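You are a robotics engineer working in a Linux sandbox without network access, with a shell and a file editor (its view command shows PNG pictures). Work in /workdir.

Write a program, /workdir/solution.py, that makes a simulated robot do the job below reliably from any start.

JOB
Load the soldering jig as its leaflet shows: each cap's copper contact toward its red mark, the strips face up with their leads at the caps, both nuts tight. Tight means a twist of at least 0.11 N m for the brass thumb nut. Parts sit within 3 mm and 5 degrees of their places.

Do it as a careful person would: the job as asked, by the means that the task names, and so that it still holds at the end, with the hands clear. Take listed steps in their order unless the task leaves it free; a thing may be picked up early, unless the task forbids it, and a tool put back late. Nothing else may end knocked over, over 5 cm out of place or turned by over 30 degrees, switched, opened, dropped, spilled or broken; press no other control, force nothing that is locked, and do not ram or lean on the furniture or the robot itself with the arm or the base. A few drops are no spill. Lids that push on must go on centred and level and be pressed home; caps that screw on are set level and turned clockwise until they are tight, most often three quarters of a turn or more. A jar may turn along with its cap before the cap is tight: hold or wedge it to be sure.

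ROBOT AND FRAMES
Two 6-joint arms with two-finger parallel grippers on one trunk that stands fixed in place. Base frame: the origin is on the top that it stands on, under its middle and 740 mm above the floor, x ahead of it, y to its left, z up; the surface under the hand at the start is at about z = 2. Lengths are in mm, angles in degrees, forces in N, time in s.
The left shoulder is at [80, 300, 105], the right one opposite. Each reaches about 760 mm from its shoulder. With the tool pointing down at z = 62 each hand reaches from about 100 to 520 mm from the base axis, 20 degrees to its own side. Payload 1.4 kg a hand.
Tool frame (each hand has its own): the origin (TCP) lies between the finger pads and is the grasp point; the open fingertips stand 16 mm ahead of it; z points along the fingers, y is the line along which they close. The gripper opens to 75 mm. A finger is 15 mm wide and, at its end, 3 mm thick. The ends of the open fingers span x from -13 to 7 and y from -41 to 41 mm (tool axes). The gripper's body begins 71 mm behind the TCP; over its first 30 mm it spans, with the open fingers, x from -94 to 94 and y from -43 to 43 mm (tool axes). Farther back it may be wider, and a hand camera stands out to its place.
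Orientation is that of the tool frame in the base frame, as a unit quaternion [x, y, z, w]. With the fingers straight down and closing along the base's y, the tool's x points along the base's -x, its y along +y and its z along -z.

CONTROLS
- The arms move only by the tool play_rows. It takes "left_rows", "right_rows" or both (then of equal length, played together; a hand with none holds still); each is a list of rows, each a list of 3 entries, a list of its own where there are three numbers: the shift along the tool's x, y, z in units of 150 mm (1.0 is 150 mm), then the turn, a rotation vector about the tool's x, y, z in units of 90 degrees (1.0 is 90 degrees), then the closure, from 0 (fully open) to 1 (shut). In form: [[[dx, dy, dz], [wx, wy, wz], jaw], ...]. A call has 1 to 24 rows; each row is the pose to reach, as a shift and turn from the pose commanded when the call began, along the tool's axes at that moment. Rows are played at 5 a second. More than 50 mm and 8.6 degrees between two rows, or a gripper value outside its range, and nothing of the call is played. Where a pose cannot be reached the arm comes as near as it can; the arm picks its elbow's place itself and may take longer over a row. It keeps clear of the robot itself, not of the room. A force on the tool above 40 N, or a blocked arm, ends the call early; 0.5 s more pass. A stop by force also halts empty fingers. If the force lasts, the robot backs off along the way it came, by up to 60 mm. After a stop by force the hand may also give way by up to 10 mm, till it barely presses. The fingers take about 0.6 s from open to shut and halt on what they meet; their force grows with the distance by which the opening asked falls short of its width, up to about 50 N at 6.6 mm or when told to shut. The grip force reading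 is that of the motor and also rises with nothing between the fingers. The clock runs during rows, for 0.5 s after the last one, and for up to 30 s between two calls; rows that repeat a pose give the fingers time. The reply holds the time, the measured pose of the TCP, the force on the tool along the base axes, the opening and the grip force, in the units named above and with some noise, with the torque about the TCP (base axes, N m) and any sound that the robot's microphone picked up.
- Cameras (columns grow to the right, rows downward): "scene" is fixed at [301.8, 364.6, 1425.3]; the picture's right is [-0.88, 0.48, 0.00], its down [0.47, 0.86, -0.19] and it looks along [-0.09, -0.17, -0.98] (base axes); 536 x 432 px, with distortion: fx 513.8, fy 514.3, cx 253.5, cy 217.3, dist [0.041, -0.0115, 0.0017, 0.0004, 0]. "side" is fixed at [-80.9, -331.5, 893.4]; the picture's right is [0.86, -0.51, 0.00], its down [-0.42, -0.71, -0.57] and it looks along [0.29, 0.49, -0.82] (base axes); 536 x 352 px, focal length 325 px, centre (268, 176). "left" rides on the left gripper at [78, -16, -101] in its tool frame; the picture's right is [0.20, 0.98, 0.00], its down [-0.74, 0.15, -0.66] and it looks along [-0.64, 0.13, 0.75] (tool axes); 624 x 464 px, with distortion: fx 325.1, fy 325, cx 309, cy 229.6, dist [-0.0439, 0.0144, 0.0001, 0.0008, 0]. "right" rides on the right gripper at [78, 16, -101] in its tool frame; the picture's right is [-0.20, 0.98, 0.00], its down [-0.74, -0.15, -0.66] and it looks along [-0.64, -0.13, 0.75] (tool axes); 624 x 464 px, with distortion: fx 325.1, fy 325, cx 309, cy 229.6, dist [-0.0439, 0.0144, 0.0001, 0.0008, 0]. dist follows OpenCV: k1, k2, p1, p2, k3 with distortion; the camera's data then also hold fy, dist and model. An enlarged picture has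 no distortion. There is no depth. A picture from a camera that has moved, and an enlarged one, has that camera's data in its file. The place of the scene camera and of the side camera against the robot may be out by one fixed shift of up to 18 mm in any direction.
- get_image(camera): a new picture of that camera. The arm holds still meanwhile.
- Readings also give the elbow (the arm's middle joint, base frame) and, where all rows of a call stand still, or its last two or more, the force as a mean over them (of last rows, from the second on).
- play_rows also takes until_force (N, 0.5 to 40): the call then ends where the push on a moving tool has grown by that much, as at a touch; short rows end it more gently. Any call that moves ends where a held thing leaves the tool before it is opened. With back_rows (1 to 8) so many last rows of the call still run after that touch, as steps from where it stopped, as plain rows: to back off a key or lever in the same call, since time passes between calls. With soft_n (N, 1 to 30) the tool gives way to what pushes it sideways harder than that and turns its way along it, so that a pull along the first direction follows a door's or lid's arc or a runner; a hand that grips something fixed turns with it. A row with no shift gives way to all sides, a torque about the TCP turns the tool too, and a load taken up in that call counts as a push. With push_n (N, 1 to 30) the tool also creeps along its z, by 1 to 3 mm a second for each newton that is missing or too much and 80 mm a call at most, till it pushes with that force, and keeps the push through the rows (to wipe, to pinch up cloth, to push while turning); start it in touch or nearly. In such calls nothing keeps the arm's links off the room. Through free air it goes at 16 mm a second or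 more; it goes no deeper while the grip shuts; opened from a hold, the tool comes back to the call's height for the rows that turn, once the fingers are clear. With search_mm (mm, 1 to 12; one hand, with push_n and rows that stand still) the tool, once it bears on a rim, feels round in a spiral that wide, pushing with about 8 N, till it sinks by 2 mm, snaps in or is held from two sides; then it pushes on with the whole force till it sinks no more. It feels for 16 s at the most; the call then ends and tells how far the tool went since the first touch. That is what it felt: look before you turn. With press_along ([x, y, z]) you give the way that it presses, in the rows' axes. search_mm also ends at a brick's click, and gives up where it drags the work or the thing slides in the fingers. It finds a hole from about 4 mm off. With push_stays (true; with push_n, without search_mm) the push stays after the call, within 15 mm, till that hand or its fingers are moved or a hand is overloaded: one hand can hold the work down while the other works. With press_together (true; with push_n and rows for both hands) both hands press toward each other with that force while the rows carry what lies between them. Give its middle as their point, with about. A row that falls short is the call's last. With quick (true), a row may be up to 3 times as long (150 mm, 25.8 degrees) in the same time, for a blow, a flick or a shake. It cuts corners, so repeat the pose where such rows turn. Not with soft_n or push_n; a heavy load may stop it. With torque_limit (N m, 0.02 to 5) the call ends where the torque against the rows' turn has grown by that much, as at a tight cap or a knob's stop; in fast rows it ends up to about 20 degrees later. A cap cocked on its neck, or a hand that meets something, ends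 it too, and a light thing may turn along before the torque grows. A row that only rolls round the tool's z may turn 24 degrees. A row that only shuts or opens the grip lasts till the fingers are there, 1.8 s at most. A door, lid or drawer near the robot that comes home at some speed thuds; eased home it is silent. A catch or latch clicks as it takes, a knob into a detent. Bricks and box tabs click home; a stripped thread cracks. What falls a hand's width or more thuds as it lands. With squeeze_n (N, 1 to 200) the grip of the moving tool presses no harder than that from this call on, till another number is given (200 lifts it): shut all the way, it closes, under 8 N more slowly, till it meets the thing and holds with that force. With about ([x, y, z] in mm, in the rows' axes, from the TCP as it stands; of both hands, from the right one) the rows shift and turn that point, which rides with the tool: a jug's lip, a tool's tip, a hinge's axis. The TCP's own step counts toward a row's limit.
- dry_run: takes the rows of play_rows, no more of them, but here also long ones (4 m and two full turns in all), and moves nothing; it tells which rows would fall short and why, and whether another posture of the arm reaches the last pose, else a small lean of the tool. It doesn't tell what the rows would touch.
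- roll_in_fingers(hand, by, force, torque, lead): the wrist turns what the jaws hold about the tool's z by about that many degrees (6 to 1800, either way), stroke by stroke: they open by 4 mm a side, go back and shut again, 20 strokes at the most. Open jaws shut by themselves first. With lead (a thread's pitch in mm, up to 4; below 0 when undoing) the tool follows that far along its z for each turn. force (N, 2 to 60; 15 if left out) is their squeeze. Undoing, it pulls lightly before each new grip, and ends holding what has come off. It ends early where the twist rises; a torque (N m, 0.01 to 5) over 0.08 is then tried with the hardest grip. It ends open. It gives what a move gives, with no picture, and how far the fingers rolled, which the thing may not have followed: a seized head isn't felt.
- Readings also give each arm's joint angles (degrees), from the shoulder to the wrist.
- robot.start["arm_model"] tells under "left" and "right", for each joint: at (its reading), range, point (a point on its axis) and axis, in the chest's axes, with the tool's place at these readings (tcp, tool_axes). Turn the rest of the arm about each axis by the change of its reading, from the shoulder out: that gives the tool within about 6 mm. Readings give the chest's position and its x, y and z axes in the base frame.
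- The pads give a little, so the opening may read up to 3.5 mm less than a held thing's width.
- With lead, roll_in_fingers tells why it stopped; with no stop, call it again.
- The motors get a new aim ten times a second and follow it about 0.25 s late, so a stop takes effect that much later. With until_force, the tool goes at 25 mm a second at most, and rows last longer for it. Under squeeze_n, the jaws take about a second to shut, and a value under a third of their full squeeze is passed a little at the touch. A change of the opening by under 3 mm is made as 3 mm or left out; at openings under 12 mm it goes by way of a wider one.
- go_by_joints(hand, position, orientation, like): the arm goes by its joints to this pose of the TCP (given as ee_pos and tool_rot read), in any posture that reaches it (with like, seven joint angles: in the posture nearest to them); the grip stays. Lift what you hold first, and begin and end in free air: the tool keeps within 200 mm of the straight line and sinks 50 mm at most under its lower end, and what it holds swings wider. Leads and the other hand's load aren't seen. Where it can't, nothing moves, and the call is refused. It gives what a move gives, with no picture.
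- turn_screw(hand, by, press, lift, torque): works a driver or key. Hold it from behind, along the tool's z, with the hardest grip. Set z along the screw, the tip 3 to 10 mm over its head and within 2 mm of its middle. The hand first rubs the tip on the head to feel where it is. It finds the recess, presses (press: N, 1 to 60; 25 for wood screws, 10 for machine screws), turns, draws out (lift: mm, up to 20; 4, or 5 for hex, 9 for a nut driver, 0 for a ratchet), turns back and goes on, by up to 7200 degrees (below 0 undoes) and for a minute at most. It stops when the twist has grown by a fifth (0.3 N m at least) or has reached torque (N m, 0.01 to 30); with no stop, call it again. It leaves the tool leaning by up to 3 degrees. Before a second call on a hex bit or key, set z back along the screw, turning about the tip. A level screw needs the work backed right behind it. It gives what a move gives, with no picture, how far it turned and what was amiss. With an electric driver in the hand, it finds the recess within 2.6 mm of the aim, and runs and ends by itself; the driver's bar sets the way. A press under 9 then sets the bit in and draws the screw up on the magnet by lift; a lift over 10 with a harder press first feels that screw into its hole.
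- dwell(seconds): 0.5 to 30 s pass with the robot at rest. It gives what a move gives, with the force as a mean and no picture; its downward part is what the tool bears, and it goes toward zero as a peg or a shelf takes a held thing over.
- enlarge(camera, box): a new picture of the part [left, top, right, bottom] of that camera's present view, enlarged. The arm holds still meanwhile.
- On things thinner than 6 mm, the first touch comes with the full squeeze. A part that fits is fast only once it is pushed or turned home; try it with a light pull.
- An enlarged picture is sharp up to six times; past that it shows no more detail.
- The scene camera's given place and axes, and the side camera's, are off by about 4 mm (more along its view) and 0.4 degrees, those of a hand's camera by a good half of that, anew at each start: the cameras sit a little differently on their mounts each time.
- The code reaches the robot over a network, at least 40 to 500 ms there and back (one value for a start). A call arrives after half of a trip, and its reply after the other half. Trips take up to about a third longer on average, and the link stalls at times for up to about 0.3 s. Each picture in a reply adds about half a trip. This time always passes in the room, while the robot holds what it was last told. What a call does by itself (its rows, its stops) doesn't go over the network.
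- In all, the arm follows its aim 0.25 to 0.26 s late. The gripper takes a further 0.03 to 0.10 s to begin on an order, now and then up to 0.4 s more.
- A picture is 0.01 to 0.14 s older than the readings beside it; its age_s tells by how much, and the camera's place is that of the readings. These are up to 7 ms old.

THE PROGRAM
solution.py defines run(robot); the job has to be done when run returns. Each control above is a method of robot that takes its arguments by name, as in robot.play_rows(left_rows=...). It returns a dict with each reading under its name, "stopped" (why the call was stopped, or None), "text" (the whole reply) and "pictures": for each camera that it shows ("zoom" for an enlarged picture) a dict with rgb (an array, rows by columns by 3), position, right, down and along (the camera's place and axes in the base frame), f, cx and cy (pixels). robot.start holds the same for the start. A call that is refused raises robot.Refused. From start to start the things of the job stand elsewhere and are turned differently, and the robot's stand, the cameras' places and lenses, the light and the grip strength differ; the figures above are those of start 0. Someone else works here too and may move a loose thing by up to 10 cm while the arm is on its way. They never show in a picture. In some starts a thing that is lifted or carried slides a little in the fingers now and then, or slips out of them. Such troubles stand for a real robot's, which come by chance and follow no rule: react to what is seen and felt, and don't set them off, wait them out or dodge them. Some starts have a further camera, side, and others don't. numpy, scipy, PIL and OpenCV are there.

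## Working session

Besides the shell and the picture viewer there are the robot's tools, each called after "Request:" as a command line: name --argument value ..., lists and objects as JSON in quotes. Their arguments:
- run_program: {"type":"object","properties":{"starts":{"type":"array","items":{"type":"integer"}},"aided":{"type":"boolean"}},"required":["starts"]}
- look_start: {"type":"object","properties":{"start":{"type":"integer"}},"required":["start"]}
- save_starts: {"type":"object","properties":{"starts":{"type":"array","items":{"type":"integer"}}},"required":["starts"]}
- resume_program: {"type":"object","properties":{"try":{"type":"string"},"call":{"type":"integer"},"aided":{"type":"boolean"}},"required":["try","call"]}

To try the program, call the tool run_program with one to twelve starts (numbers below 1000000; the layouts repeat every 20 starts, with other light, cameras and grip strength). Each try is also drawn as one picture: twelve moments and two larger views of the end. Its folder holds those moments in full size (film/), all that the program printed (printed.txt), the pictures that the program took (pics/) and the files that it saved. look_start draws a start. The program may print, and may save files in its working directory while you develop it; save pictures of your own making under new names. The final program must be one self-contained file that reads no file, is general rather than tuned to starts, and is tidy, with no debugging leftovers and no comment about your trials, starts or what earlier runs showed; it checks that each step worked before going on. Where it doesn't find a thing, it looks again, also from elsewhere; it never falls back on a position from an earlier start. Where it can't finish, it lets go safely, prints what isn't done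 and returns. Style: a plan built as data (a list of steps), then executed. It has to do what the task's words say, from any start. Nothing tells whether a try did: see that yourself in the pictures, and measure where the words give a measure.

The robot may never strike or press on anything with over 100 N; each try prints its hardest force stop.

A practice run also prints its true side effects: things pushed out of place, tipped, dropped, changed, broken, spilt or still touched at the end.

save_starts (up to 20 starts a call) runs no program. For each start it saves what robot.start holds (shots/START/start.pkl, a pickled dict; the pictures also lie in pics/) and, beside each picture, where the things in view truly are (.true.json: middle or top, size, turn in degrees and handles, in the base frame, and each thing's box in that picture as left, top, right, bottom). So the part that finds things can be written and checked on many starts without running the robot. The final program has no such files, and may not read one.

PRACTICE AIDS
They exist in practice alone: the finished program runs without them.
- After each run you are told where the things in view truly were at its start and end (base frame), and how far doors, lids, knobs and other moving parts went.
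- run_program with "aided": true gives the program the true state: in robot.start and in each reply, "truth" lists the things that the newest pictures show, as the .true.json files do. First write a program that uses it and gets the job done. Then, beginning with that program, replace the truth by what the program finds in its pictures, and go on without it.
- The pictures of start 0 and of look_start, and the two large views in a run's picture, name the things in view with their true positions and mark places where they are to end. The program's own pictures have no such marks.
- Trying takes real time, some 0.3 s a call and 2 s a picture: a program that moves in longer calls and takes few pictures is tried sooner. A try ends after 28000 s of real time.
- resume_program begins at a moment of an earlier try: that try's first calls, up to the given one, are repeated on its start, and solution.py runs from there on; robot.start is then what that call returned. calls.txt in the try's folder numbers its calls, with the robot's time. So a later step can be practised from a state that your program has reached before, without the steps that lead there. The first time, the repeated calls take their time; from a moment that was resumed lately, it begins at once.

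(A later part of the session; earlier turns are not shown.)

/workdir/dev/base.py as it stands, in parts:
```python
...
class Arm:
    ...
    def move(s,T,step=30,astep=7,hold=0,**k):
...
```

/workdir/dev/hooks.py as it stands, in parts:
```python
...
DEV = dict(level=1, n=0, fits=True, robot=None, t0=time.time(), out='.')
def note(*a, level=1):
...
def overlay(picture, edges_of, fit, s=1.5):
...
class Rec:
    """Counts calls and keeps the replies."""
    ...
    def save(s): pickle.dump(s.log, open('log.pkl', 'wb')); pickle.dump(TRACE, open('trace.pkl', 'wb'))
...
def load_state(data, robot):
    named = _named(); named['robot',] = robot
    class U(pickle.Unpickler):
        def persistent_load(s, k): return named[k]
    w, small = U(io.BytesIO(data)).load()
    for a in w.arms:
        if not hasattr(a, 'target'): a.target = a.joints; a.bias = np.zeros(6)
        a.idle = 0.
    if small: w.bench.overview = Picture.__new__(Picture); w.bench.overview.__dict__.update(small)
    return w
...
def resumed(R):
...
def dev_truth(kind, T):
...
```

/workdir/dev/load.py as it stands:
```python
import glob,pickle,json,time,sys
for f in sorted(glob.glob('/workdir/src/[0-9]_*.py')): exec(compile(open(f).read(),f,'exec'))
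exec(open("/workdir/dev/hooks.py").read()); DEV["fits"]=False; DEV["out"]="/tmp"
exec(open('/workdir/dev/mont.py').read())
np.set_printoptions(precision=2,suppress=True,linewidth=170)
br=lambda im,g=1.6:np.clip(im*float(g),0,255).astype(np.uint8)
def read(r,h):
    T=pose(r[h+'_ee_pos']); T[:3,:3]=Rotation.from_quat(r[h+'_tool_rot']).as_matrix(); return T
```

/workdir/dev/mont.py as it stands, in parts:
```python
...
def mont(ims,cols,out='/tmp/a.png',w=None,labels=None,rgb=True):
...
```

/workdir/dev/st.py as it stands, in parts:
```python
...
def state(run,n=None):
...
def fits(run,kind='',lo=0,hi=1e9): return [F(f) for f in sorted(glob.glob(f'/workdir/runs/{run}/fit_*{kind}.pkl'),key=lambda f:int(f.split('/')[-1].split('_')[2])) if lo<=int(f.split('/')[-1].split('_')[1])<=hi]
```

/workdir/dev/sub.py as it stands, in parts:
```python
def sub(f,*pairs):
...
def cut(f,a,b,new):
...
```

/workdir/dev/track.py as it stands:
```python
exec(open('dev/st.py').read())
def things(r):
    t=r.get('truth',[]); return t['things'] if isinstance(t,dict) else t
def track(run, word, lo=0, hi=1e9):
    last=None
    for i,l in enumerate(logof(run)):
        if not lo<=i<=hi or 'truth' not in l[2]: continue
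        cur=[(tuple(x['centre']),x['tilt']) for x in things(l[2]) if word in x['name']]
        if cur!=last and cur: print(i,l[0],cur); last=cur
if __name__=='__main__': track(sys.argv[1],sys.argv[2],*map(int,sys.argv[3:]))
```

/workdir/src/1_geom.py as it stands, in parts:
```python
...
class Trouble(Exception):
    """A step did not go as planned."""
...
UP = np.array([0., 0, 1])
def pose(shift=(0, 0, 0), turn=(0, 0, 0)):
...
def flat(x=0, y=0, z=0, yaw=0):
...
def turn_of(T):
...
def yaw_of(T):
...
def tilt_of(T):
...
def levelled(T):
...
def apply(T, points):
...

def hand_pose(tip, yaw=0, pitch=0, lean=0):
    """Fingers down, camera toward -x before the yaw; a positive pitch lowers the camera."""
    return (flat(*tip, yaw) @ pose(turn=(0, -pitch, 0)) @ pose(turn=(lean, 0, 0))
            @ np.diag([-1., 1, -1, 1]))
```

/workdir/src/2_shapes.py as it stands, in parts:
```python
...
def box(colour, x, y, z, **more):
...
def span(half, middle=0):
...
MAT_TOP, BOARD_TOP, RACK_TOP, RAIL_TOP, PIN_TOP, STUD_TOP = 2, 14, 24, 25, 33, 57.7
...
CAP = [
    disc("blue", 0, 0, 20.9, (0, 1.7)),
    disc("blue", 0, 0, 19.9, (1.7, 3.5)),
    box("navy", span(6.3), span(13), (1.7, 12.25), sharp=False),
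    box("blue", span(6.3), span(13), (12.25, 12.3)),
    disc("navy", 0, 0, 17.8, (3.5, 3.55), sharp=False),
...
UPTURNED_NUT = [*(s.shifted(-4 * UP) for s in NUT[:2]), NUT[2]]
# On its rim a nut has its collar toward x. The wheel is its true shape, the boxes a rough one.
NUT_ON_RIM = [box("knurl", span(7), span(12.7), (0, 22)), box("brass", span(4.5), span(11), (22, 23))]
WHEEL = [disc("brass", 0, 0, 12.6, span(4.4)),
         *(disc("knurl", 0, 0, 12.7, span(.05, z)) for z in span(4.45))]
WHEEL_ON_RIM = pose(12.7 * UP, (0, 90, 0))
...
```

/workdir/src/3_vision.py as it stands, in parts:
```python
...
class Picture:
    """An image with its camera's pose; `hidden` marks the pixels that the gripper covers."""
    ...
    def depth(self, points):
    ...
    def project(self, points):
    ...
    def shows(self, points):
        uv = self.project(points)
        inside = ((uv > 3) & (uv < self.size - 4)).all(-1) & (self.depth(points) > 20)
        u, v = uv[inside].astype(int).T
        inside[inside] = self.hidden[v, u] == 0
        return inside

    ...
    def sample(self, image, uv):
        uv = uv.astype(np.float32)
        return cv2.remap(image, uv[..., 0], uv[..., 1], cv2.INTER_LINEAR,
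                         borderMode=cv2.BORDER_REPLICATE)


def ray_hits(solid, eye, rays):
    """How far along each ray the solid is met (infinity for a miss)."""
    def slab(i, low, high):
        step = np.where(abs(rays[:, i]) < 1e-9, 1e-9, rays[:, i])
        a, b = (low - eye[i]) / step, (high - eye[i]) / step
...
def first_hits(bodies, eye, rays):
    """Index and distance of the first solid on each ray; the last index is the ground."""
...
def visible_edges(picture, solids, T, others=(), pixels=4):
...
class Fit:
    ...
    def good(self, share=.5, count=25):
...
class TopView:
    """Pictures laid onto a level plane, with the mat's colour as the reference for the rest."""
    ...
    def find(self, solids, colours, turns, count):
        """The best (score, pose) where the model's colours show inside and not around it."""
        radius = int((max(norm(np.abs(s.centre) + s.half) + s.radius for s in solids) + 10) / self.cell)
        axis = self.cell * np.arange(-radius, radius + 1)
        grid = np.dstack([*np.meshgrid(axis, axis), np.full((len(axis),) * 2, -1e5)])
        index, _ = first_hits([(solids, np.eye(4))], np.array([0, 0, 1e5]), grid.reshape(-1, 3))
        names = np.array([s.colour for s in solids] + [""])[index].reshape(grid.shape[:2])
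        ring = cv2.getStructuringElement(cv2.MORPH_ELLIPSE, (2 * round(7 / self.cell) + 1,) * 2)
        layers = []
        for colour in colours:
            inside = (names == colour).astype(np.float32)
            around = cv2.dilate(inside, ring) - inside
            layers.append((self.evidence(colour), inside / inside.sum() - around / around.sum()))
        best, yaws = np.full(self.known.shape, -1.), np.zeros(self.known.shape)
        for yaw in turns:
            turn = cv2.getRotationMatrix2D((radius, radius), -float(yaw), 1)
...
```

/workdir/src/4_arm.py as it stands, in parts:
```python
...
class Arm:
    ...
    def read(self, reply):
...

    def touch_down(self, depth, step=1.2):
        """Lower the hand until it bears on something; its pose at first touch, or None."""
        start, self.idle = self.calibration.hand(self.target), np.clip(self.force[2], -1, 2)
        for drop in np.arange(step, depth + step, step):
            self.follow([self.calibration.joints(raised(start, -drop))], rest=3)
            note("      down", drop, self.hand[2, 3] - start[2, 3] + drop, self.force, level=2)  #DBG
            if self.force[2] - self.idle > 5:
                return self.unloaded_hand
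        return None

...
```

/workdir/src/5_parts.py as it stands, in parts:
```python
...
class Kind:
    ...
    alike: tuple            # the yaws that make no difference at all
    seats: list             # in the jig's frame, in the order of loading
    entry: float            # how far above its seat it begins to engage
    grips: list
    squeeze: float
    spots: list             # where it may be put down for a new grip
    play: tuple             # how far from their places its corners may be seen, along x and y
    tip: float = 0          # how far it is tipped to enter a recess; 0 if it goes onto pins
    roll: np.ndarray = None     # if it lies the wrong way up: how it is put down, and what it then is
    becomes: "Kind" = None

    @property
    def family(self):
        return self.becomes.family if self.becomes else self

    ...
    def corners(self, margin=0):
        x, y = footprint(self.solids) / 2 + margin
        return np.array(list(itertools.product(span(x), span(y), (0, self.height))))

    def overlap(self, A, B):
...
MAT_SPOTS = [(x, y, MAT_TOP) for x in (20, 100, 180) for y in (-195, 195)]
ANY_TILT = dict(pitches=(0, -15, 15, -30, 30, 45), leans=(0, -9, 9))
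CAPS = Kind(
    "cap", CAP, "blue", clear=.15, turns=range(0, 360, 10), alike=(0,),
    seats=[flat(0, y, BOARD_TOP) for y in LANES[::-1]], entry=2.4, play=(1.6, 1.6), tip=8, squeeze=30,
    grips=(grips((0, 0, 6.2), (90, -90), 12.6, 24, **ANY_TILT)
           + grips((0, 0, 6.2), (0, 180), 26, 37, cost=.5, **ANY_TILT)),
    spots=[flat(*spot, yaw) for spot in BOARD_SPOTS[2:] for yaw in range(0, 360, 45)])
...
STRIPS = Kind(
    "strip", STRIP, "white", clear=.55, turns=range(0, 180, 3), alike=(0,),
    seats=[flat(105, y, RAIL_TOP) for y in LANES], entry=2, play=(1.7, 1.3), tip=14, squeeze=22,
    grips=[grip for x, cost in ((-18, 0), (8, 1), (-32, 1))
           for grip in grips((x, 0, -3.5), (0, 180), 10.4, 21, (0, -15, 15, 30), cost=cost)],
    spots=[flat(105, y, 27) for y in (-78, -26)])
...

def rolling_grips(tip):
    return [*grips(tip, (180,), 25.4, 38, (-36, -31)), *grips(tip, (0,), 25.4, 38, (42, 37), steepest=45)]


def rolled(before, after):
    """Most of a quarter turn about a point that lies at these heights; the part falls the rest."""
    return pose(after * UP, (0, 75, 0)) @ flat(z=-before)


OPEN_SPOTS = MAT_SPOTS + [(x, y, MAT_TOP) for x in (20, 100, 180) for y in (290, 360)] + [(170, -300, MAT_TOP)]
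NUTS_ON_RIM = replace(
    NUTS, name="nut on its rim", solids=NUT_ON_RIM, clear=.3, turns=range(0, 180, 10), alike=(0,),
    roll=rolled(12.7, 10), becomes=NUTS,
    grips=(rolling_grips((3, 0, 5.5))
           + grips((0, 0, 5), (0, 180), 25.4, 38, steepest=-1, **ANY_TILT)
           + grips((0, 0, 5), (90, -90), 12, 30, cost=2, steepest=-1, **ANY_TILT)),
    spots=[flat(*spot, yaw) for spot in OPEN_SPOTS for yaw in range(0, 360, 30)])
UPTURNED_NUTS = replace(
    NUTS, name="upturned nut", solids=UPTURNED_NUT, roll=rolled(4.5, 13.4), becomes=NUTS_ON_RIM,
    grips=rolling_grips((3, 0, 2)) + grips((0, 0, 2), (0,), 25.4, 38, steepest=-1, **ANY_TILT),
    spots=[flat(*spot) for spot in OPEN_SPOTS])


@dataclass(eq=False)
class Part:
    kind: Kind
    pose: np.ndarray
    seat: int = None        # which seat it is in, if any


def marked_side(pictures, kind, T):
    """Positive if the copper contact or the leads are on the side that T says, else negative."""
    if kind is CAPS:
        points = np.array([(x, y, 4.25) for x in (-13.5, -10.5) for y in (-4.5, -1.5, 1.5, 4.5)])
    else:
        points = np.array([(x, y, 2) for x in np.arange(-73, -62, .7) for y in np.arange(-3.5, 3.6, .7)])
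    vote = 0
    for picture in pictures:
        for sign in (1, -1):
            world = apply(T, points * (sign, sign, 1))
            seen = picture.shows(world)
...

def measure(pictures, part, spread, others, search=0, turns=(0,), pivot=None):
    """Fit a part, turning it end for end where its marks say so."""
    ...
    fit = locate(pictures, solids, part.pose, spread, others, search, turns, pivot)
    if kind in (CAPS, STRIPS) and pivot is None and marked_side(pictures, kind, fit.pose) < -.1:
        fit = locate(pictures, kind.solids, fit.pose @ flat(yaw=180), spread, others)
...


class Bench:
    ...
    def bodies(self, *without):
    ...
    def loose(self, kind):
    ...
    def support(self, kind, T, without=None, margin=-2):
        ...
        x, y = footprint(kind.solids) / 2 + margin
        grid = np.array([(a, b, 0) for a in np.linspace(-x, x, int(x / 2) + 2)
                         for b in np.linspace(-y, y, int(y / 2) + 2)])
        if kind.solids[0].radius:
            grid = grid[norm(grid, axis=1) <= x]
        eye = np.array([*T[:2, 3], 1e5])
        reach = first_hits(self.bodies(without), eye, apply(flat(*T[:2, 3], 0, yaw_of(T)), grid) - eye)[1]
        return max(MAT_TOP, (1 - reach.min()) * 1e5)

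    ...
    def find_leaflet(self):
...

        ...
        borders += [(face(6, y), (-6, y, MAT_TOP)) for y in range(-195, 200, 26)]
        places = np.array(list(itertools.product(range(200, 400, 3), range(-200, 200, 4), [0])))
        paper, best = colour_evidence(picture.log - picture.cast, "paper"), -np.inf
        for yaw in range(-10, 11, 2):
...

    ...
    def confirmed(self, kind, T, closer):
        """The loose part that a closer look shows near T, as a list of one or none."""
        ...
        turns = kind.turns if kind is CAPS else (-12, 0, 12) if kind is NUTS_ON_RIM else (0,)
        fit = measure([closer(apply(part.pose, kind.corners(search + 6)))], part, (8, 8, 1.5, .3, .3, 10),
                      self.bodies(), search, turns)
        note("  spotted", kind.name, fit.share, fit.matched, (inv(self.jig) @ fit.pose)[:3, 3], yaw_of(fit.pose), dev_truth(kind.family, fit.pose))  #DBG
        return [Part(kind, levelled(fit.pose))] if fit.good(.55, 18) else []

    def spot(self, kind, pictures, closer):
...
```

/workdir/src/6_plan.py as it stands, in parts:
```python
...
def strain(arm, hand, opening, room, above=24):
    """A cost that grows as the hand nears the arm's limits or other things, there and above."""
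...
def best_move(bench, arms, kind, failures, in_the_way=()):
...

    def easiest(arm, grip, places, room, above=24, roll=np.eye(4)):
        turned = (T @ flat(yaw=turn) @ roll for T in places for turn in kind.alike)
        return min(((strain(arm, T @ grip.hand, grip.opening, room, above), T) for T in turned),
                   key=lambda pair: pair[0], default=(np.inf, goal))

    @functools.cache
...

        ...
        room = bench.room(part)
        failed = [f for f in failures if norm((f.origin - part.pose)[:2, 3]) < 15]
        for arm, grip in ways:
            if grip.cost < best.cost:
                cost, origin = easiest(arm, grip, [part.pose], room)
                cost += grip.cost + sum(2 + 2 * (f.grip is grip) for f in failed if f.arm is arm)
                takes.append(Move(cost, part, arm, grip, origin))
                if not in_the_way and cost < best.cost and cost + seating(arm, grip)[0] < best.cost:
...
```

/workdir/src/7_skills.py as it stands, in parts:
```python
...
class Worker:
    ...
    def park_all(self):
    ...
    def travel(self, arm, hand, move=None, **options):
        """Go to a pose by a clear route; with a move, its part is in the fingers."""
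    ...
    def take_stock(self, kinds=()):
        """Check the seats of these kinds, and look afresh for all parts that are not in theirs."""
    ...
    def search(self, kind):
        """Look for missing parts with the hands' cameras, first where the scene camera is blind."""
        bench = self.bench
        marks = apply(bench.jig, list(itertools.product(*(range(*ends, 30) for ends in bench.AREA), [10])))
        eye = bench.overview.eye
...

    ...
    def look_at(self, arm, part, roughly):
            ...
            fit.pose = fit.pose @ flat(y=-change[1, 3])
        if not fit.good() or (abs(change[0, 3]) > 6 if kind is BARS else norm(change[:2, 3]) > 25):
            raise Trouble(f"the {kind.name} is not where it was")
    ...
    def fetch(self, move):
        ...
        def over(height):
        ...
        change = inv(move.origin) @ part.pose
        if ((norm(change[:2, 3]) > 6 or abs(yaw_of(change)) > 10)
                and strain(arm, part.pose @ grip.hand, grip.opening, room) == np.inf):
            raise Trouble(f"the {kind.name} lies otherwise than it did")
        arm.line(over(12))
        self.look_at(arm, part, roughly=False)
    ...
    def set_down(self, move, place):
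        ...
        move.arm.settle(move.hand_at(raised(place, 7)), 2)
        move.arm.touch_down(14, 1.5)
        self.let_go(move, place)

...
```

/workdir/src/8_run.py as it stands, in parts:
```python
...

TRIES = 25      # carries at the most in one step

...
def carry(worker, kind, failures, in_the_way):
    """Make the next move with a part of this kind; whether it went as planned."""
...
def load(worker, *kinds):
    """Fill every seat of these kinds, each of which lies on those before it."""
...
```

```bash
cd /workdir; cat > /tmp/w/e.py <<'E'
exec(open('dev/sub.py').read())
sub('2_shapes.py','''NUT_ON_RIM = [box("knurl", span(7), span(12.7), (0, 22)), box("brass", span(4.5), span(11), (22, 23))]''',
'''NUT_ON_RIM = [box("knurl", span(4.5), span(12.7), (0, 22)), box("brass", span(4.5), span(11), (22, 24))]''')
cut('5_parts.py','def rolling_grips','def measure(','''def rolling_grips(tip):
    return grips(tip, (180,), 25.4, 38, (-36,), steepest=45) + grips(tip, (0,), 25.4, 38, (42,), steepest=45)


def rolled(before, after):
    """Most of a quarter turn about a point that lies at these heights; the part falls the rest."""
    return pose(after * UP, (0, 80, 0)) @ flat(z=-before)


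# A nut that has fallen may lie on its rim or upside down. One or two rolls set it right.
OPEN_SPOTS = MAT_SPOTS + [(170, -300, MAT_TOP), *itertools.product((20, 100, 180), (290, 360), [MAT_TOP])]
NUTS_ON_RIM = replace(
    NUTS, name="nut on its rim", solids=NUT_ON_RIM, clear=.25, match=.43, turns=range(0, 180, 10),
    alike=(0,), squeeze=45, roll=rolled(12.7, 9.5), becomes=NUTS,
    grips=(rolling_grips((3, 0, 5.5))
           + grips((0, 0, 5), (0, 180), 25.4, 38, steepest=-1, **ANY_TILT)
           + grips((0, 0, 5), (90, -90), 12, 30, cost=2, steepest=-1, **ANY_TILT)),
    spots=[flat(*spot, yaw) for spot in OPEN_SPOTS for yaw in range(0, 360, 30)])
UPTURNED_NUTS = replace(
    NUTS, name="upturned nut", solids=UPTURNED_NUT, squeeze=45, roll=rolled(4.5, 13.3), becomes=NUTS_ON_RIM,
    grips=rolling_grips((3, 0, 2)) + grips((0, 0, 2), (0,), 25.4, 38, steepest=-1, **ANY_TILT),
    spots=[flat(*spot) for spot in OPEN_SPOTS])


@dataclass(eq=False)
class Part:
    kind: Kind
    pose: np.ndarray
    seat: int = None        # which seat it is in, if any


# What tells a part's ends apart (copper contact, solder pads, collar): the points where it
# shows, the solids that may hide it, and a vote from the colours seen there.
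MARKS = {
    CAPS: (grid((-13.5, -10.5), (-4.5, -1.5, 1.5, 4.5), [4.25]), CAP[2:3],
           lambda red, green, blue: np.mean(red > blue - .1) - .4),
    STRIPS: (grid(np.arange(-73, -62, .7), np.arange(-3.5, 3.6, .7), [2]), [],
             lambda red, green, blue: min(np.ptp(np.percentile(green, (5, 80))), .4) - .2),
    NUTS_ON_RIM: (grid((6, 7, 8), (-2, 0, 2), [18.3]), NUT_ON_RIM,
                  lambda red, green, blue: np.mean(red > green + .05) - .4)}


def faces_backward(pictures, kind, T):
    """Whether a part's mark shows at the other end than T says."""
    (points, hiding, vote), votes = MARKS[kind], 0
    for picture, sign in itertools.product(pictures, (1, -1)):
        world = apply(T, points * (sign, sign, 1))
        seen = picture.shows(world) & (first_hits([(hiding, T)], picture.eye, world - picture.eye)[1] > 1)
        if seen.mean() > .45:
            votes += sign * vote(*picture.colours(world[seen]).T)
    note("      votes", kind.name, votes, level=2 if kind is NUTS_ON_RIM else 3)  #DBG
    return votes < -.1


def collar_shows(picture, T):
    """Whether a flat nut has much more light and shade round its hole than farther out."""
    def contrast(radii):
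        points = [(r * math.cos(a), r * math.sin(a), 13) for r in radii for a in np.arange(0, 6.2, .26)]
        return np.ptp(np.percentile(picture.colours(apply(T, points))[:, 0], (5, 95)))

    note("      collar", contrast((4.6, 5.3, 6, 6.7)), contrast((8.5, 9.5)), level=2)  #DBG
    return contrast((4.6, 5.3, 6, 6.7)) > 2 * contrast((8.5, 9.5)) + .1


''')
sub('5_parts.py','marked_side(pictures, kind, fit.pose) < -.1:','faces_backward(pictures, kind, fit.pose):',
'''    roll: np.ndarray = None ''','''    match: float = .55      # the share of its edges that must be found
    roll: np.ndarray = None ''',
'''        fit = measure([closer(apply(part.pose, kind.corners(search + 6)))], part, (8, 8, 1.5, .3, .3, 10),
                      self.bodies(), search, turns)
''','''        picture = closer(apply(part.pose, kind.corners(search + 6)))
        fit = measure([picture], part, (8, 8, 1.5, .3, .3, 10), self.bodies(), search, turns)
''','''        return [Part(kind, levelled(fit.pose))] if fit.good(.55, 18) else []
''','''        if not fit.good(kind.match):
            return []
        if kind is NUTS and collar_shows(picture, fit.pose):
            kind = UPTURNED_NUTS
        backward = kind is NUTS_ON_RIM and faces_backward([picture], kind, fit.pose)
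        return [Part(kind, levelled(fit.pose) @ flat(yaw=180 * backward))]
''','''        return np.array(list(itertools.product(span(x), span(y), (0, self.height))))
''','''        return grid(span(x), span(y), (0, self.height))
''','''        grid = np.array([(a, b, 0) for a in np.linspace(-x, x, int(x / 2) + 2)
                         for b in np.linspace(-y, y, int(y / 2) + 2)])
        if kind.solids[0].radius:
            grid = grid[norm(grid, axis=1) <= x]
        eye = np.array([*T[:2, 3], 1e5])
        reach = first_hits(self.bodies(without), eye, apply(flat(*T[:2, 3], 0, yaw_of(T)), grid) - eye)[1]
''','''        points = grid(*(np.linspace(-half, half, int(half / 2) + 2) for half in (x, y)), [0])
        if kind.solids[0].radius:
            points = points[norm(points, axis=1) <= x]
        eye = np.array([*T[:2, 3], 1e5])
        reach = first_hits(self.bodies(without), eye, apply(flat(*T[:2, 3], 0, yaw_of(T)), points) - eye)[1]
''','''        places = np.array(list(itertools.product(range(200, 400, 3), range(-200, 200, 4), [0])))
''','''        places = grid(range(200, 400, 3), range(-200, 200, 4), [0])
''')
sub('1_geom.py','''def hand_pose(''','''def grid(xs, ys, zs):
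    return np.array(list(itertools.product(xs, ys, zs)), float)


def hand_pose(''')
sub('3_vision.py','''                         borderMode=cv2.BORDER_REPLICATE)
''','''                         borderMode=cv2.BORDER_REPLICATE)

    def colours(self, points):
        """Logarithms of the colours at these points, freed of the picture's cast."""
        uv = self.project(points)
        return self.sample(self.log, np.atleast_3d(uv.T).T).reshape(points.shape) - self.cast
'''.replace('''        uv = self.project(points)
        return self.sample(self.log, np.atleast_3d(uv.T).T).reshape(points.shape) - self.cast
''','''        return self.sample(self.log, self.project(points)[None])[0] - self.cast
'''),'''        grid = np.dstack([*np.meshgrid(axis, axis), np.full((len(axis),) * 2, -1e5)])
        index, _ = first_hits([(solids, np.eye(4))], np.array([0, 0, 1e5]), grid.reshape(-1, 3))
        names = np.array([s.colour for s in solids] + [""])[index].reshape(grid.shape[:2])
''','''        index, _ = first_hits([(solids, np.eye(4))], 1e5 * UP, grid(axis, axis, [-1e5]))
        names = np.array([s.colour for s in solids] + [""])[index].reshape(len(axis), -1).T
''')
sub('4_arm.py','''    def touch_down(self, depth, step=1.2):''','''    def touch_down(self, depth, step=1.2, force=5):''','self.idle > 5:','self.idle > force:')
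sub('6_plan.py','''        return min(((strain(arm, T @ grip.hand, grip.opening, room, above), T) for T in turned),
                   key=lambda pair: pair[0], default=(np.inf, goal))
''','''        return min(((strain(arm, T @ grip.hand, grip.opening, room, above) + blame(arm, T @ grip.hand), T)
                    for T in turned), key=lambda pair: pair[0], default=(np.inf, goal))
''','''    def easiest(arm,''','''    def blame(arm, hand):
        changes = (inv(T @ f.grip.hand) @ hand for f in failures if f.arm is arm
                   for T in ([f.origin, f.goal] if f.seat is None else [f.origin]))
        return sum(2 + 4 * math.exp(-norm(turn_of(T)) / 25) for T in changes if norm(T[:3, 3]) < 20)

    def easiest(arm,''','''        failed = [f for f in failures if norm((f.origin - part.pose)[:2, 3]) < 15]
''','','''                cost += grip.cost + sum(2 + 2 * (f.grip is grip) for f in failed if f.arm is arm)
''','''                cost += grip.cost
''')
sub('7_skills.py','''        move.arm.touch_down(14, 1.5)
''','''        move.arm.touch_down(14, 1.5, 2 if tilt_of(place) > 45 else 5)     # a push would roll it back
''','''        if not fit.good() or (abs''','''        if not fit.good(kind.match - .05) or (abs''',
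'''        if ((norm(change[:2, 3]) > 6 or abs(yaw_of(change)) > 10)
                and strain(arm, part.pose @ grip.hand, grip.opening, room) == np.inf):
            raise Trouble(f"the {kind.name} lies otherwise than it did")
''','''        if norm(change[:2, 3]) > 6 or abs(yaw_of(change)) > 10:
            if strain(arm, part.pose @ grip.hand, grip.opening, room) == np.inf:
                raise Trouble(f"the {kind.name} lies otherwise than it did")
            self.travel(arm, over(25))
''','''apply(bench.jig, list(itertools.product(*(range(*ends, 30) for ends in bench.AREA), [10])))''','''apply(bench.jig, grid(*(range(*ends, 30) for ends in bench.AREA), [10]))''')
sub('8_run.py','TRIES = 25 ','TRIES = 40 ')
E
python3 /tmp/w/e.py; cat > /tmp/w/a.py <<'E'
exec(open('dev/st.py').read())
DEV['level']=2
from PIL import Image
for f in fits('033_start29','WHEEL'):
    p=f.pics[0]; T=f.pose@inv(WHEEL_ON_RIM); print(f.n,round(yaw_of(T)),int(p.eye[2]),end=' '); faces_backward([p],NUTS_ON_RIM,T)
def pic(f,err=np.eye(4)):
    j=json.load(open(f[:-3]+'json')); j=j.get('camera',j) if isinstance(j.get('camera'),dict) else j
    j['rgb']=np.array(Image.open(f).convert('RGB')); p=Picture(j); p.pose=err@p.pose; return p
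b=state('033_start29').bench
fs=sorted(glob.glob('runs/033_start29/pics/*.png'),key=lambda f:int(f.split('/')[-1].split('_')[0]))
ps=[pic(f,b.camera_error) for f in fs if 'zoom' in f]
runs=[];cur=[]
for p in ps:
    if p.eye[2]>800 and p.focal[0]<1900: cur.append(p)
    else:
        if len(cur)>=8: runs.append(cur[-8:])
        cur=[]
print(len(runs))
for t in runs[:1]+runs[3:4]+runs[-7:]:
    view = TopView(t, b.jig, b.AREA, 26, 2)
    print([(round(float(s),2),*apply(inv(b.jig),T[:3,3])[:2].round().tolist(),round(yaw_of(T))) for s,T in view.find(NUT_ON_RIM,('brass',),NUTS_ON_RIM.turns,6)])
E
OPENBLAS_NUM_THREADS=1 python3 /tmp/w/a.py
```

```text
721 1 1055        votes nut on its rim 0.0
726 -4 97        votes nut on its rim -0.6
729 -5 84        votes nut on its rim -0.6
917 114 1055        votes nut on its rim -0.89
1336 -178 1055        votes nut on its rim 0.5
1341 179 170        votes nut on its rim 0.6
1344 180 155        votes nut on its rim 0.6
1376 -60 1055        votes nut on its rim 1.0
1381 -65 99        votes nut on its rim -0.49
1384 -68 84        votes nut on its rim -0.04
1404 -61 1055        votes nut on its rim 0.89
1409 -65 85        votes nut on its rim -0.6
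1429 -60 1055        votes nut on its rim 0.67
1434 -64 99        votes nut on its rim -0.6
1437 -61 85        votes nut on its rim -0.49
22
[(0.57, 158.0, -214.0, 0), (0.49, 408.0, 14.0, 0), (0.4, 58.0, -142.0, 90), (0.33, 58.0, -64.0, 50), (0.33, 62.0, -82.0, 0), (0.32, 62.0, -120.0, 0)]
[(0.49, 408.0, 14.0, 0), (0.39, 58.0, -142.0, 90), (0.35, 10.0, 174.0, 0), (0.33, 62.0, -72.0, 0), (0.32, 58.0, -96.0, 120), (0.32, 62.0, -120.0, 0)]
[(0.49, 408.0, 14.0, 0), (0.38, 58.0, -142.0, 90), (0.36, 170.0, 348.0, 40), (0.34, 182.0, 352.0, 0), (0.34, 62.0, -82.0, 0), (0.33, 58.0, -62.0, 50)]
[(0.55, 18.0, -194.0, 0), (0.49, 408.0, 14.0, 0), (0.39, 58.0, -142.0, 90), (0.34, 62.0, -74.0, 0), (0.32, 62.0, -120.0, 0), (0.32, 58.0, -96.0, 120)]
[(0.49, 408.0, 14.0, 0), (0.46, 16.0, 188.0, 130), (0.39, 58.0, -142.0, 90), (0.33, 58.0, -62.0, 50), (0.33, 62.0, -82.0, 0), (0.32, 62.0, -120.0, 0)]
[(0.49, 408.0, 14.0, 0), (0.45, 16.0, 188.0, 130), (0.39, 58.0, -142.0, 90), (0.34, 62.0, -120.0, 0), (0.34, 62.0, -72.0, 0), (0.32, 58.0, -98.0, 120)]
[(0.5, 408.0, 14.0, 0), (0.45, 16.0, 188.0, 130), (0.39, 58.0, -142.0, 90), (0.33, 62.0, -82.0, 0), (0.32, 62.0, -120.0, 0), (0.32, 58.0, -64.0, 50)]
[(0.5, 408.0, 14.0, 0), (0.42, 12.0, -196.0, 0), (0.4, 24.0, -196.0, 0), (0.38, 58.0, -142.0, 90), (0.33, 62.0, -120.0, 0), (0.32, 62.0, -86.0, 0)]
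[(0.5, 408.0, 14.0, 0), (0.34, 58.0, -64.0, 50), (0.33, 62.0, -80.0, 0), (0.31, 58.0, -98.0, 120), (0.29, 58.0, -142.0, 90), (0.29, 58.0, 98.0, 70)]
```

```bash
cd /workdir; sed -i 's/box("brass", span(4.5), span(11), (22, 24))/box("brass", span(4.5), span(11), (22, 26))/' src/2_shapes.py; sed -i 's/solids=NUT_ON_RIM, clear=.25,/solids=NUT_ON_RIM, clear=.3,/' src/5_parts.py; cat > dev/roll.py <<'E'
def run(robot):
    R = Rec(robot, False); DEV['level'] = 2
    rng = np.random.default_rng(1)
    try:
        w = resumed(R); b = w.bench
        DEV['aided'] = b.jig[:3, 3] - (50 * round((b.jig[0, 3] - 205.5) / 50) + 205.5, 10 * round(b.jig[1, 3] / 10), 0)
        w.park_all()
        for x, y, a in [(58,-142,90),(58,-64,50),(62,-82,0),(62,-120,0),(58,-98,120),(58,98,70),(113,-300,0),(17,-340,0),(112,-150,0)]:
            note('FALSE?', len(b.confirmed(NUTS_ON_RIM, b.jig @ flat(x, y, 0, a), b.scene)), level=0)
        spots = {k: k.spots for k in (NUTS_ON_RIM, UPTURNED_NUTS)}
        failures = []
        for i in range(14):
            w.take_stock()
            if not b.loose(NUTS): w.search(NUTS)
            p = b.loose(NUTS)[0]
            note('SEEN', p.kind.name, round(yaw_of(p.pose)), apply(inv(b.jig), p.pose[:3, 3]), dev_truth(NUTS, p.pose), level=0)
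            if p.kind is NUTS: p.kind = UPTURNED_NUTS
            for k, s in spots.items(): k.spots = [T for T in s if rng.random() < .5]
            carry(w, p.kind, failures, [])
            b.parts = [q for q in b.parts if q.seat is not None]
        note('ALL DONE', level=0)
    except Exception: note(traceback.format_exc(), level=0)
    finally: R.save()
E
python3 build.py dev/roll.py runs/032_start29/state_704.pkl
```

```text
2119 lines
```

Request:
resume_program --try "032_start29" --call 704 --aided true

```text
start 29: the program ran to its end; ended at 1768 s after 238 calls; force stops 0; side effects: none; picture: runs/034_start29/film.png
truly, at the start (base frame, mm): blue switch cap middle [252.0, 458.0, 8.0], turned -154.0 degrees; short led strip middle [309.0, -114.0, 27.0], turned 180.0 degrees; blue switch cap middle [306.0, 535.0, 8.0], turned -119.0 degrees; short led strip middle [309.0, -145.0, 27.0], turned 180.0 degrees; blue switch cap middle [349.0, 467.0, 8.0], turned 172.0 degrees; short led strip middle [309.0, -176.0, 27.0], turned 180.0 degrees; blue switch cap middle [480.0, 519.0, 8.0], turned 94.0 degrees; short led strip middle [309.0, -207.0, 27.0], turned 180.0 degrees; blue switch cap middle [453.0, 439.0, 8.0], turned -71.0 degrees; short led strip middle [309.0, -238.0, 27.0], turned 180.0 degrees; keeper plate middle [366.0, 356.0, 13.0], turned 4.0 degrees; pressure bar middle [371.0, -40.0, 9.0], turned 6.0 degrees; brass thumb nut middle [436.0, -201.0, 9.0], turned -8.0 degrees; brass thumb nut middle [497.0, -239.0, 9.0], turned 16.0 degrees; scrap tray middle [315.0, -420.0, 16.0], turned -87.0 degrees; reflector middle [325.0, -580.0, 144.0], turned -90.0 degrees
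truly, at the end (base frame, mm): blue switch cap middle [255.0, 36.0, 20.0], turned -180.0 degrees; short led strip middle [346.0, 244.0, 28.0], turned 180.0 degrees; blue switch cap middle [255.0, 88.0, 20.0], turned 180.0 degrees; short led strip middle [346.0, 192.0, 28.0], turned -180.0 degrees; blue switch cap middle [255.0, 140.0, 20.0], turned -180.0 degrees; short led strip middle [346.0, 140.0, 28.0], turned -180.0 degrees; blue switch cap middle [255.0, 244.0, 20.0], turned -179.0 degrees; short led strip middle [347.0, 36.0, 28.0], turned -180.0 degrees; blue switch cap middle [255.0, 192.0, 20.0], turned -180.0 degrees; short led strip middle [346.0, 88.0, 28.0], turned -180.0 degrees; keeper plate middle [249.0, 140.0, 28.0], turned -90.0 degrees; pressure bar middle [310.0, 140.0, 34.0], turned -90.0 degrees; brass thumb nut middle [309.0, 275.0, 53.0], turned -168.0 degrees; brass thumb nut middle [405.0, 258.0, 26.0], turned -92.0 degrees; reflector middle [325.0, -580.0, 144.0], turned -90.0 degrees; lens bezel middle [325.0, -580.0, 142.0], turned -90.0 degrees
E? 0
[711    8] FALSE? 0
[712    9] FALSE? 0
[713   10] FALSE? 0
[714   11] FALSE? 0
[723   19] SEEN nut on its rim -180 [ 157.81 -214.01    2.03] [([412.0, -74.0, 15.0], 87.0, 90, [-3.0, 33.0])]
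[756   80] SEEN nut on its rim 87 [ 174.4  -300.51    2.04] [([430.0, -159.0, 15.0], -3.0, 90, [-3.0, 33.0])]
Trying again: the nut on its rim is not where it was
[761   89] TROUBLE nut on its rim the nut on its rim is not where it was
[774  105] SEEN nut on its rim 87 [ 174.54 -300.5     2.06] [([430.0, -159.0, 15.0], -3.0, 90, [-3.0, 33.0])]
Trying again: the nut on its rim is not where it was
[779  117] TROUBLE nut on its rim the nut on its rim is not where it was
[792  131] SEEN nut on its rim 87 [ 174.44 -300.55    2.02] [([430.0, -159.0, 15.0], -3.0, 90, [-3.0, 33.0])]
Trying again: the nut on its rim is not where it was
[797  143] TROUBLE nut on its rim the nut on its rim is not where it was
[810  158] SEEN nut on its rim 86 [ 174.73 -300.77    2.  ] [([430.0, -159.0, 15.0], -3.0, 90, [-3.0, 33.0])]
[840  210] SEEN nut 3 [  29.2  -195.7     1.95] [([285.0, -56.0, 9.0], 44.0, 0, [2.0, 15.0])]
[876  274] SEEN nut on its rim -81 [101.21 198.77   2.09] [([356.0, 337.0, 15.0], -171.0, 90, [-3.0, 33.0])]
Trying again: the nut on its rim is not where it was
[880  280] TROUBLE nut on its rim the nut on its rim is not where it was
[892  293] SEEN nut on its rim -81 [101.25 198.76   2.06] [([356.0, 337.0, 15.0], -171.0, 90, [-3.0, 33.0])]
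Trying again: the nut on its rim is not where it was
[896  303] TROUBLE nut on its rim the nut on its rim is not where it was
[908  317] SEEN nut on its rim -81 [101.2  198.79   2.06] [([356.0, 337.0, 15.0], -171.0, 90, [-3.0, 33.0])]
Trying again: the left arm stopped: stopped in row 10 (left hand): the held thing left the tool; the commanded pose is now the measured one
[922  349] TROUBLE nut on its rim the left arm stopped: stopped in row 10 (left hand): the held thing left the tool; the commanded pose is now the measured one
[942  370] Traceback (most recent call last):
  File "solution.py", line 2108, in run
    if not b.loose(NUTS): w.search(NUTS)
                          ~~~~~~~~^^^^^^
  File "solution.py", line 1584, in search
    worth = np.where(blind | ~bench.overview.shows(marks), 5., 1)
                              ~~~~~~~~~~~~~~~~~~~~^^^^^^^
  File "solution.py", line 263, in shows
    inside[inside] = self.hidden[v, u] == 0
                     ^^^^^^^^^^^
AttributeError: 'Picture' object has no attribute 'hidden'
```

```bash
cd /workdir; sed -i 's/w.bench.overview.__dict__.update(small)/w.bench.overview.__dict__.update(small, hidden=np.zeros(small["size"][::-1], np.uint8))/' dev/hooks.py; grep -E "spotted|looked|move|votes|collar|down" runs/034_start29/notes.txt | cut -c1-170 | head -90; cat > /tmp/w/a.py <<'E'
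exec(open('dev/st.py').read())
ims=[]
for f in fits('034_start29','',750):
    if f.name!='WHEEL': continue
    p=f.pics[0]; X=f.pose[:3,3]; k=p.focal[0]/p.depth(X); sc=400/(70*k)
    im=overlay(p,lambda p,T:visible_edges(p,WHEEL,T,f.args['others']),Fit(f.pose),sc); u,v=p.project(X)*sc
    ims.append(cv2.getRectSubPix(im,(400,400),(float(u),float(v)))); print(f.n,round(f.share,2),end='; ')
mont(ims,6,w=320)
E
OPENBLAS_NUM_THREADS=1 python3 /tmp/w/a.py; python3 dev/track.py 034_start29 nut 205 240 | cut -c1-150
```

```text
[706    3]   spotted nut on its rim 0.19 10 [  63.23 -140.21   40.66] 99.78 [([412.0, -74.0, 15.0], 87.0, 90, [-3.0, 33.0])]
[707    4]   spotted nut on its rim 0.22 16 [ 69.74 -66.3   40.75] 42.86 [([412.0, -74.0, 15.0], 87.0, 90, [-3.0, 33.0])]
[708    5]   spotted nut on its rim 0.19 14 [ 65.7  -87.82  40.64] 7.9 [([412.0, -74.0, 15.0], 87.0, 90, [-3.0, 33.0])]
[709    6]   spotted nut on its rim 0.19 14 [  65.6  -122.53   40.64] 1.48 [([412.0, -74.0, 15.0], 87.0, 90, [-3.0, 33.0])]
[710    7]   spotted nut on its rim 0.15 11 [ 68.32 -98.94  40.72] 119.64 [([412.0, -74.0, 15.0], 87.0, 90, [-3.0, 33.0])]
[711    8]   spotted nut on its rim 0.13 9 [ 62.82 109.19  40.76] 84.41 [([309.0, 275.0, 53.0], -168.0, 0, [46.0, 59.0])]
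[712    9]   spotted nut on its rim 0.34 24 [ 104.22 -294.09   23.81] -0.44 [([412.0, -74.0, 15.0], 87.0, 90, [-3.0, 33.0])]
[713   10]   spotted nut on its rim 0.23 16 [   9.98 -333.28   23.9 ] -0.36 [([412.0, -74.0, 15.0], 87.0, 90, [-3.0, 33.0])]
[714   11]   spotted nut on its rim 0.04 3 [ 106.53 -147.84   13.93] 0.61 [([412.0, -74.0, 15.0], 87.0, 90, [-3.0, 33.0])]
[723   19]   spotted nut on its rim 0.76 51 [ 157.81 -214.01    2.03] 0.22 [([412.0, -74.0, 15.0], 87.0, 90, [-3.0, 33.0])]
[723   19]       votes nut on its rim -0.6
[723   21] move nut on its rim None right 11.07 [ 157.81 -214.01    2.03] to [ 170. -300.    2.] 25.4 [0. 0.]
[728   31]     looked nut on its rim [ 2.31 -2.24 -0.04] [0.   0.05 1.29] 0.53 29
[731   34]     looked nut on its rim [-1.2   1.67  0.98] [-0.    0.08  0.69] 0.61 90
[739   55]       down 1.5 0.25 [-0.84 -0.18  0.94]
[740   57]       down 3.0 0.17 [-0.49  0.34  1.1 ]
[741   59]       down 4.5 -0.43 [-0.32 -0.2   1.07]
[742   61]       down 6.0 0.1 [-1.91 -0.45  1.13]
[743   63]       down 7.5 1.0 [ 0.3  -0.34  6.13]
[756   80]   spotted nut on its rim 0.71 47 [ 174.4  -300.51    2.04] 87.4 [([430.0, -159.0, 15.0], -3.0, 90, [-3.0, 33.0])]
[756   80]       votes nut on its rim 1.0
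[756   80] move nut on its rim None right 5.07 [ 174.4  -300.51    2.04] to [  30.83 -201.25    9.29] 25.4 [0.59 0.  ]
[761   89]     looked nut on its rim [ 1.93 -1.29  0.07] [-0.    0.04  5.91] 0.42 15
[774  105]   spotted nut on its rim 0.66 44 [ 174.54 -300.5     2.06] 87.24 [([430.0, -159.0, 15.0], -3.0, 90, [-3.0, 33.0])]
[774  105]       votes nut on its rim 1.0
[774  108] move nut on its rim None right 13.16 [ 174.54 -300.5     2.06] to [  26.25 -184.17    9.29] 25.4 [0.59 0.  ]
[779  117]     looked nut on its rim [1.18 3.58 0.04] [-0.    0.08  2.3 ] 0.58 21
[792  131]   spotted nut on its rim 0.77 51 [ 174.44 -300.55    2.02] 87.25 [([430.0, -159.0, 15.0], -3.0, 90, [-3.0, 33.0])]
[792  131]       votes nut on its rim 1.0
[792  134] move nut on its rim None right 17.05 [ 174.44 -300.55    2.02] to [ 173.75 -184.17    9.29] 25.4 [0.59 0.  ]
[797  143]     looked nut on its rim [ 0.84 -1.51 -0.02] [ 0. -0.  4.] 0.44 16
[810  158]   spotted nut on its rim 0.66 43 [ 174.73 -300.77    2.  ] 85.92 [([430.0, -159.0, 15.0], -3.0, 90, [-3.0, 33.0])]
[810  158]       votes nut on its rim 1.0
[810  162] move nut on its rim None right 19.51 [ 174.73 -300.77    2.  ] to [  32.51 -195.      9.29] 25.4 [-0.67  0.  ]
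[815  171]     looked nut on its rim [0.76 1.01 0.2 ] [ 0.   -0.06  2.28] 0.49 30
[818  174]     looked nut on its rim [-0.26  1.03  0.97] [-0.    0.02 -1.69] 0.57 86
[827  195]       down 1.5 -1.47 [0.   0.05 1.54]
[840  210]   spotted nut 0.96 55 [  29.2  -195.7     1.95] 3.18 [([285.0, -56.0, 9.0], 44.0, 0, [2.0, 15.0])]
[840  210]       collar 0.03 0.03
[840  212] move upturned nut None left 6.03 [  29.2  -195.7     1.95] to [100.77 190.64  14.52] 25.4 [0.59 0.  ]
[845  222]     looked upturned nut [-1.24 -1.39  0.56] [-0.02 -0.01 -9.45] 0.96 43
[848  225]     looked upturned nut [-0.67 -0.45  0.21] [-0.08 -0.01 -2.54] 0.67 74
[859  253]       down 1.5 -1.24 [-0.28 -0.02  0.6 ]
[860  255]       down 3.0 -0.94 [0.28 0.37 0.47]
[861  256]       down 4.5 -1.35 [-0.03  0.08  0.91]
[862  258]       down 6.0 -1.47 [ 0.03 -0.4   0.69]
[863  260]       down 7.5 -0.01 [0.81 2.1  4.48]
[876  274]   spotted nut on its rim 0.76 50 [101.21 198.77   2.09] 98.65 [([356.0, 337.0, 15.0], -171.0, 90, [-3.0, 33.0])]
[876  274]       votes nut on its rim -1.0
[876  274] move nut on its rim None left 5.07 [101.21 198.77   2.09] to [190.83 366.25   9.29] 25.4 [0.59 0.  ]
[880  280]     looked nut on its rim [-2.   -3.21  0.  ] [ 0.   -0.01  0.45] 0.71 12
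[892  293]   spotted nut on its rim 0.77 51 [101.25 198.76   2.06] 98.65 [([356.0, 337.0, 15.0], -171.0, 90, [-3.0, 33.0])]
[892  293]       votes nut on its rim -1.0
[892  296] move nut on its rim None left 11.07 [101.25 198.76   2.06] to [110.83 366.25   9.29] 25.4 [0.59 0.  ]
[896  303]     looked nut on its rim [-1.69  2.31 -0.  ] [-0.   -0.02 -0.16] 0.88 15
[908  317]   spotted nut on its rim 0.74 49 [101.2  198.79   2.06] 98.74 [([356.0, 337.0, 15.0], -171.0, 90, [-3.0, 33.0])]
[908  317]       votes nut on its rim -1.0
[908  320] move nut on its rim None left 13.33 [101.2  198.79   2.06] to [  32.51 -195.      9.29] 25.4 [-0.67  0.  ]
[913  330]     looked nut on its rim [-3.19 -1.13 -0.46] [ 0.    0.02 -3.8 ] 0.44 27
[916  333]     looked nut on its rim [ 0.14 -0.04  0.67] [0.   0.01 1.83] 0.47 72
[936  365]   spotted nut on its rim 0.32 16 [138.48 113.69  13.83] 76.82 [([405.0, 258.0, 26.0], -92.0, 51, [11.0, 41.0])]
[938  366]   spotted nut on its rim 0.08 6 [  54.06 -141.32   40.56] 105.7 [([405.0, 258.0, 26.0], -92.0, 51, [11.0, 41.0])]
[939  367]   spotted nut on its rim 0.22 16 [ 69.72 -66.37  40.75] 42.54 [([405.0, 258.0, 26.0], -92.0, 51, [11.0, 41.0])]
[941  369]   spotted nut on its rim 0.18 13 [  59.7  -128.24   40.67] 137.14 [([405.0, 258.0, 26.0], -92.0, 51, [11.0, 41.0])]
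[942  370]   spotted nut on its rim 0.15 11 [ 46.1  -92.55  40.49] 144.12 [([309.0, 275.0, 53.0], -168.0, 0, [46.0, 59.0])]
756 0.71; 761 0.42; 774 0.66; 779 0.58; 792 0.77; 797 0.44; 810 0.66; 815 0.49; 818 0.57; 876 0.76; 880 0.71; 892 0.77; 896 0.88; 908 0.74; 913 0.44; 916 0.47; 936 0.32; 938 0.08; 939 0.22; 941 0.18; 942 0.15; 205 play_rows [((309.0, 275.0, 53.0), 0), ((356.0, 337.0, 15.0), 90)]
217 play_rows [((309.0, 275.0, 53.0), 0), ((356.0, 338.0, 28.0), 90)]
218 play_rows [((309.0, 275.0, 53.0), 0), ((405.0, 258.0, 26.0), 51)]
```

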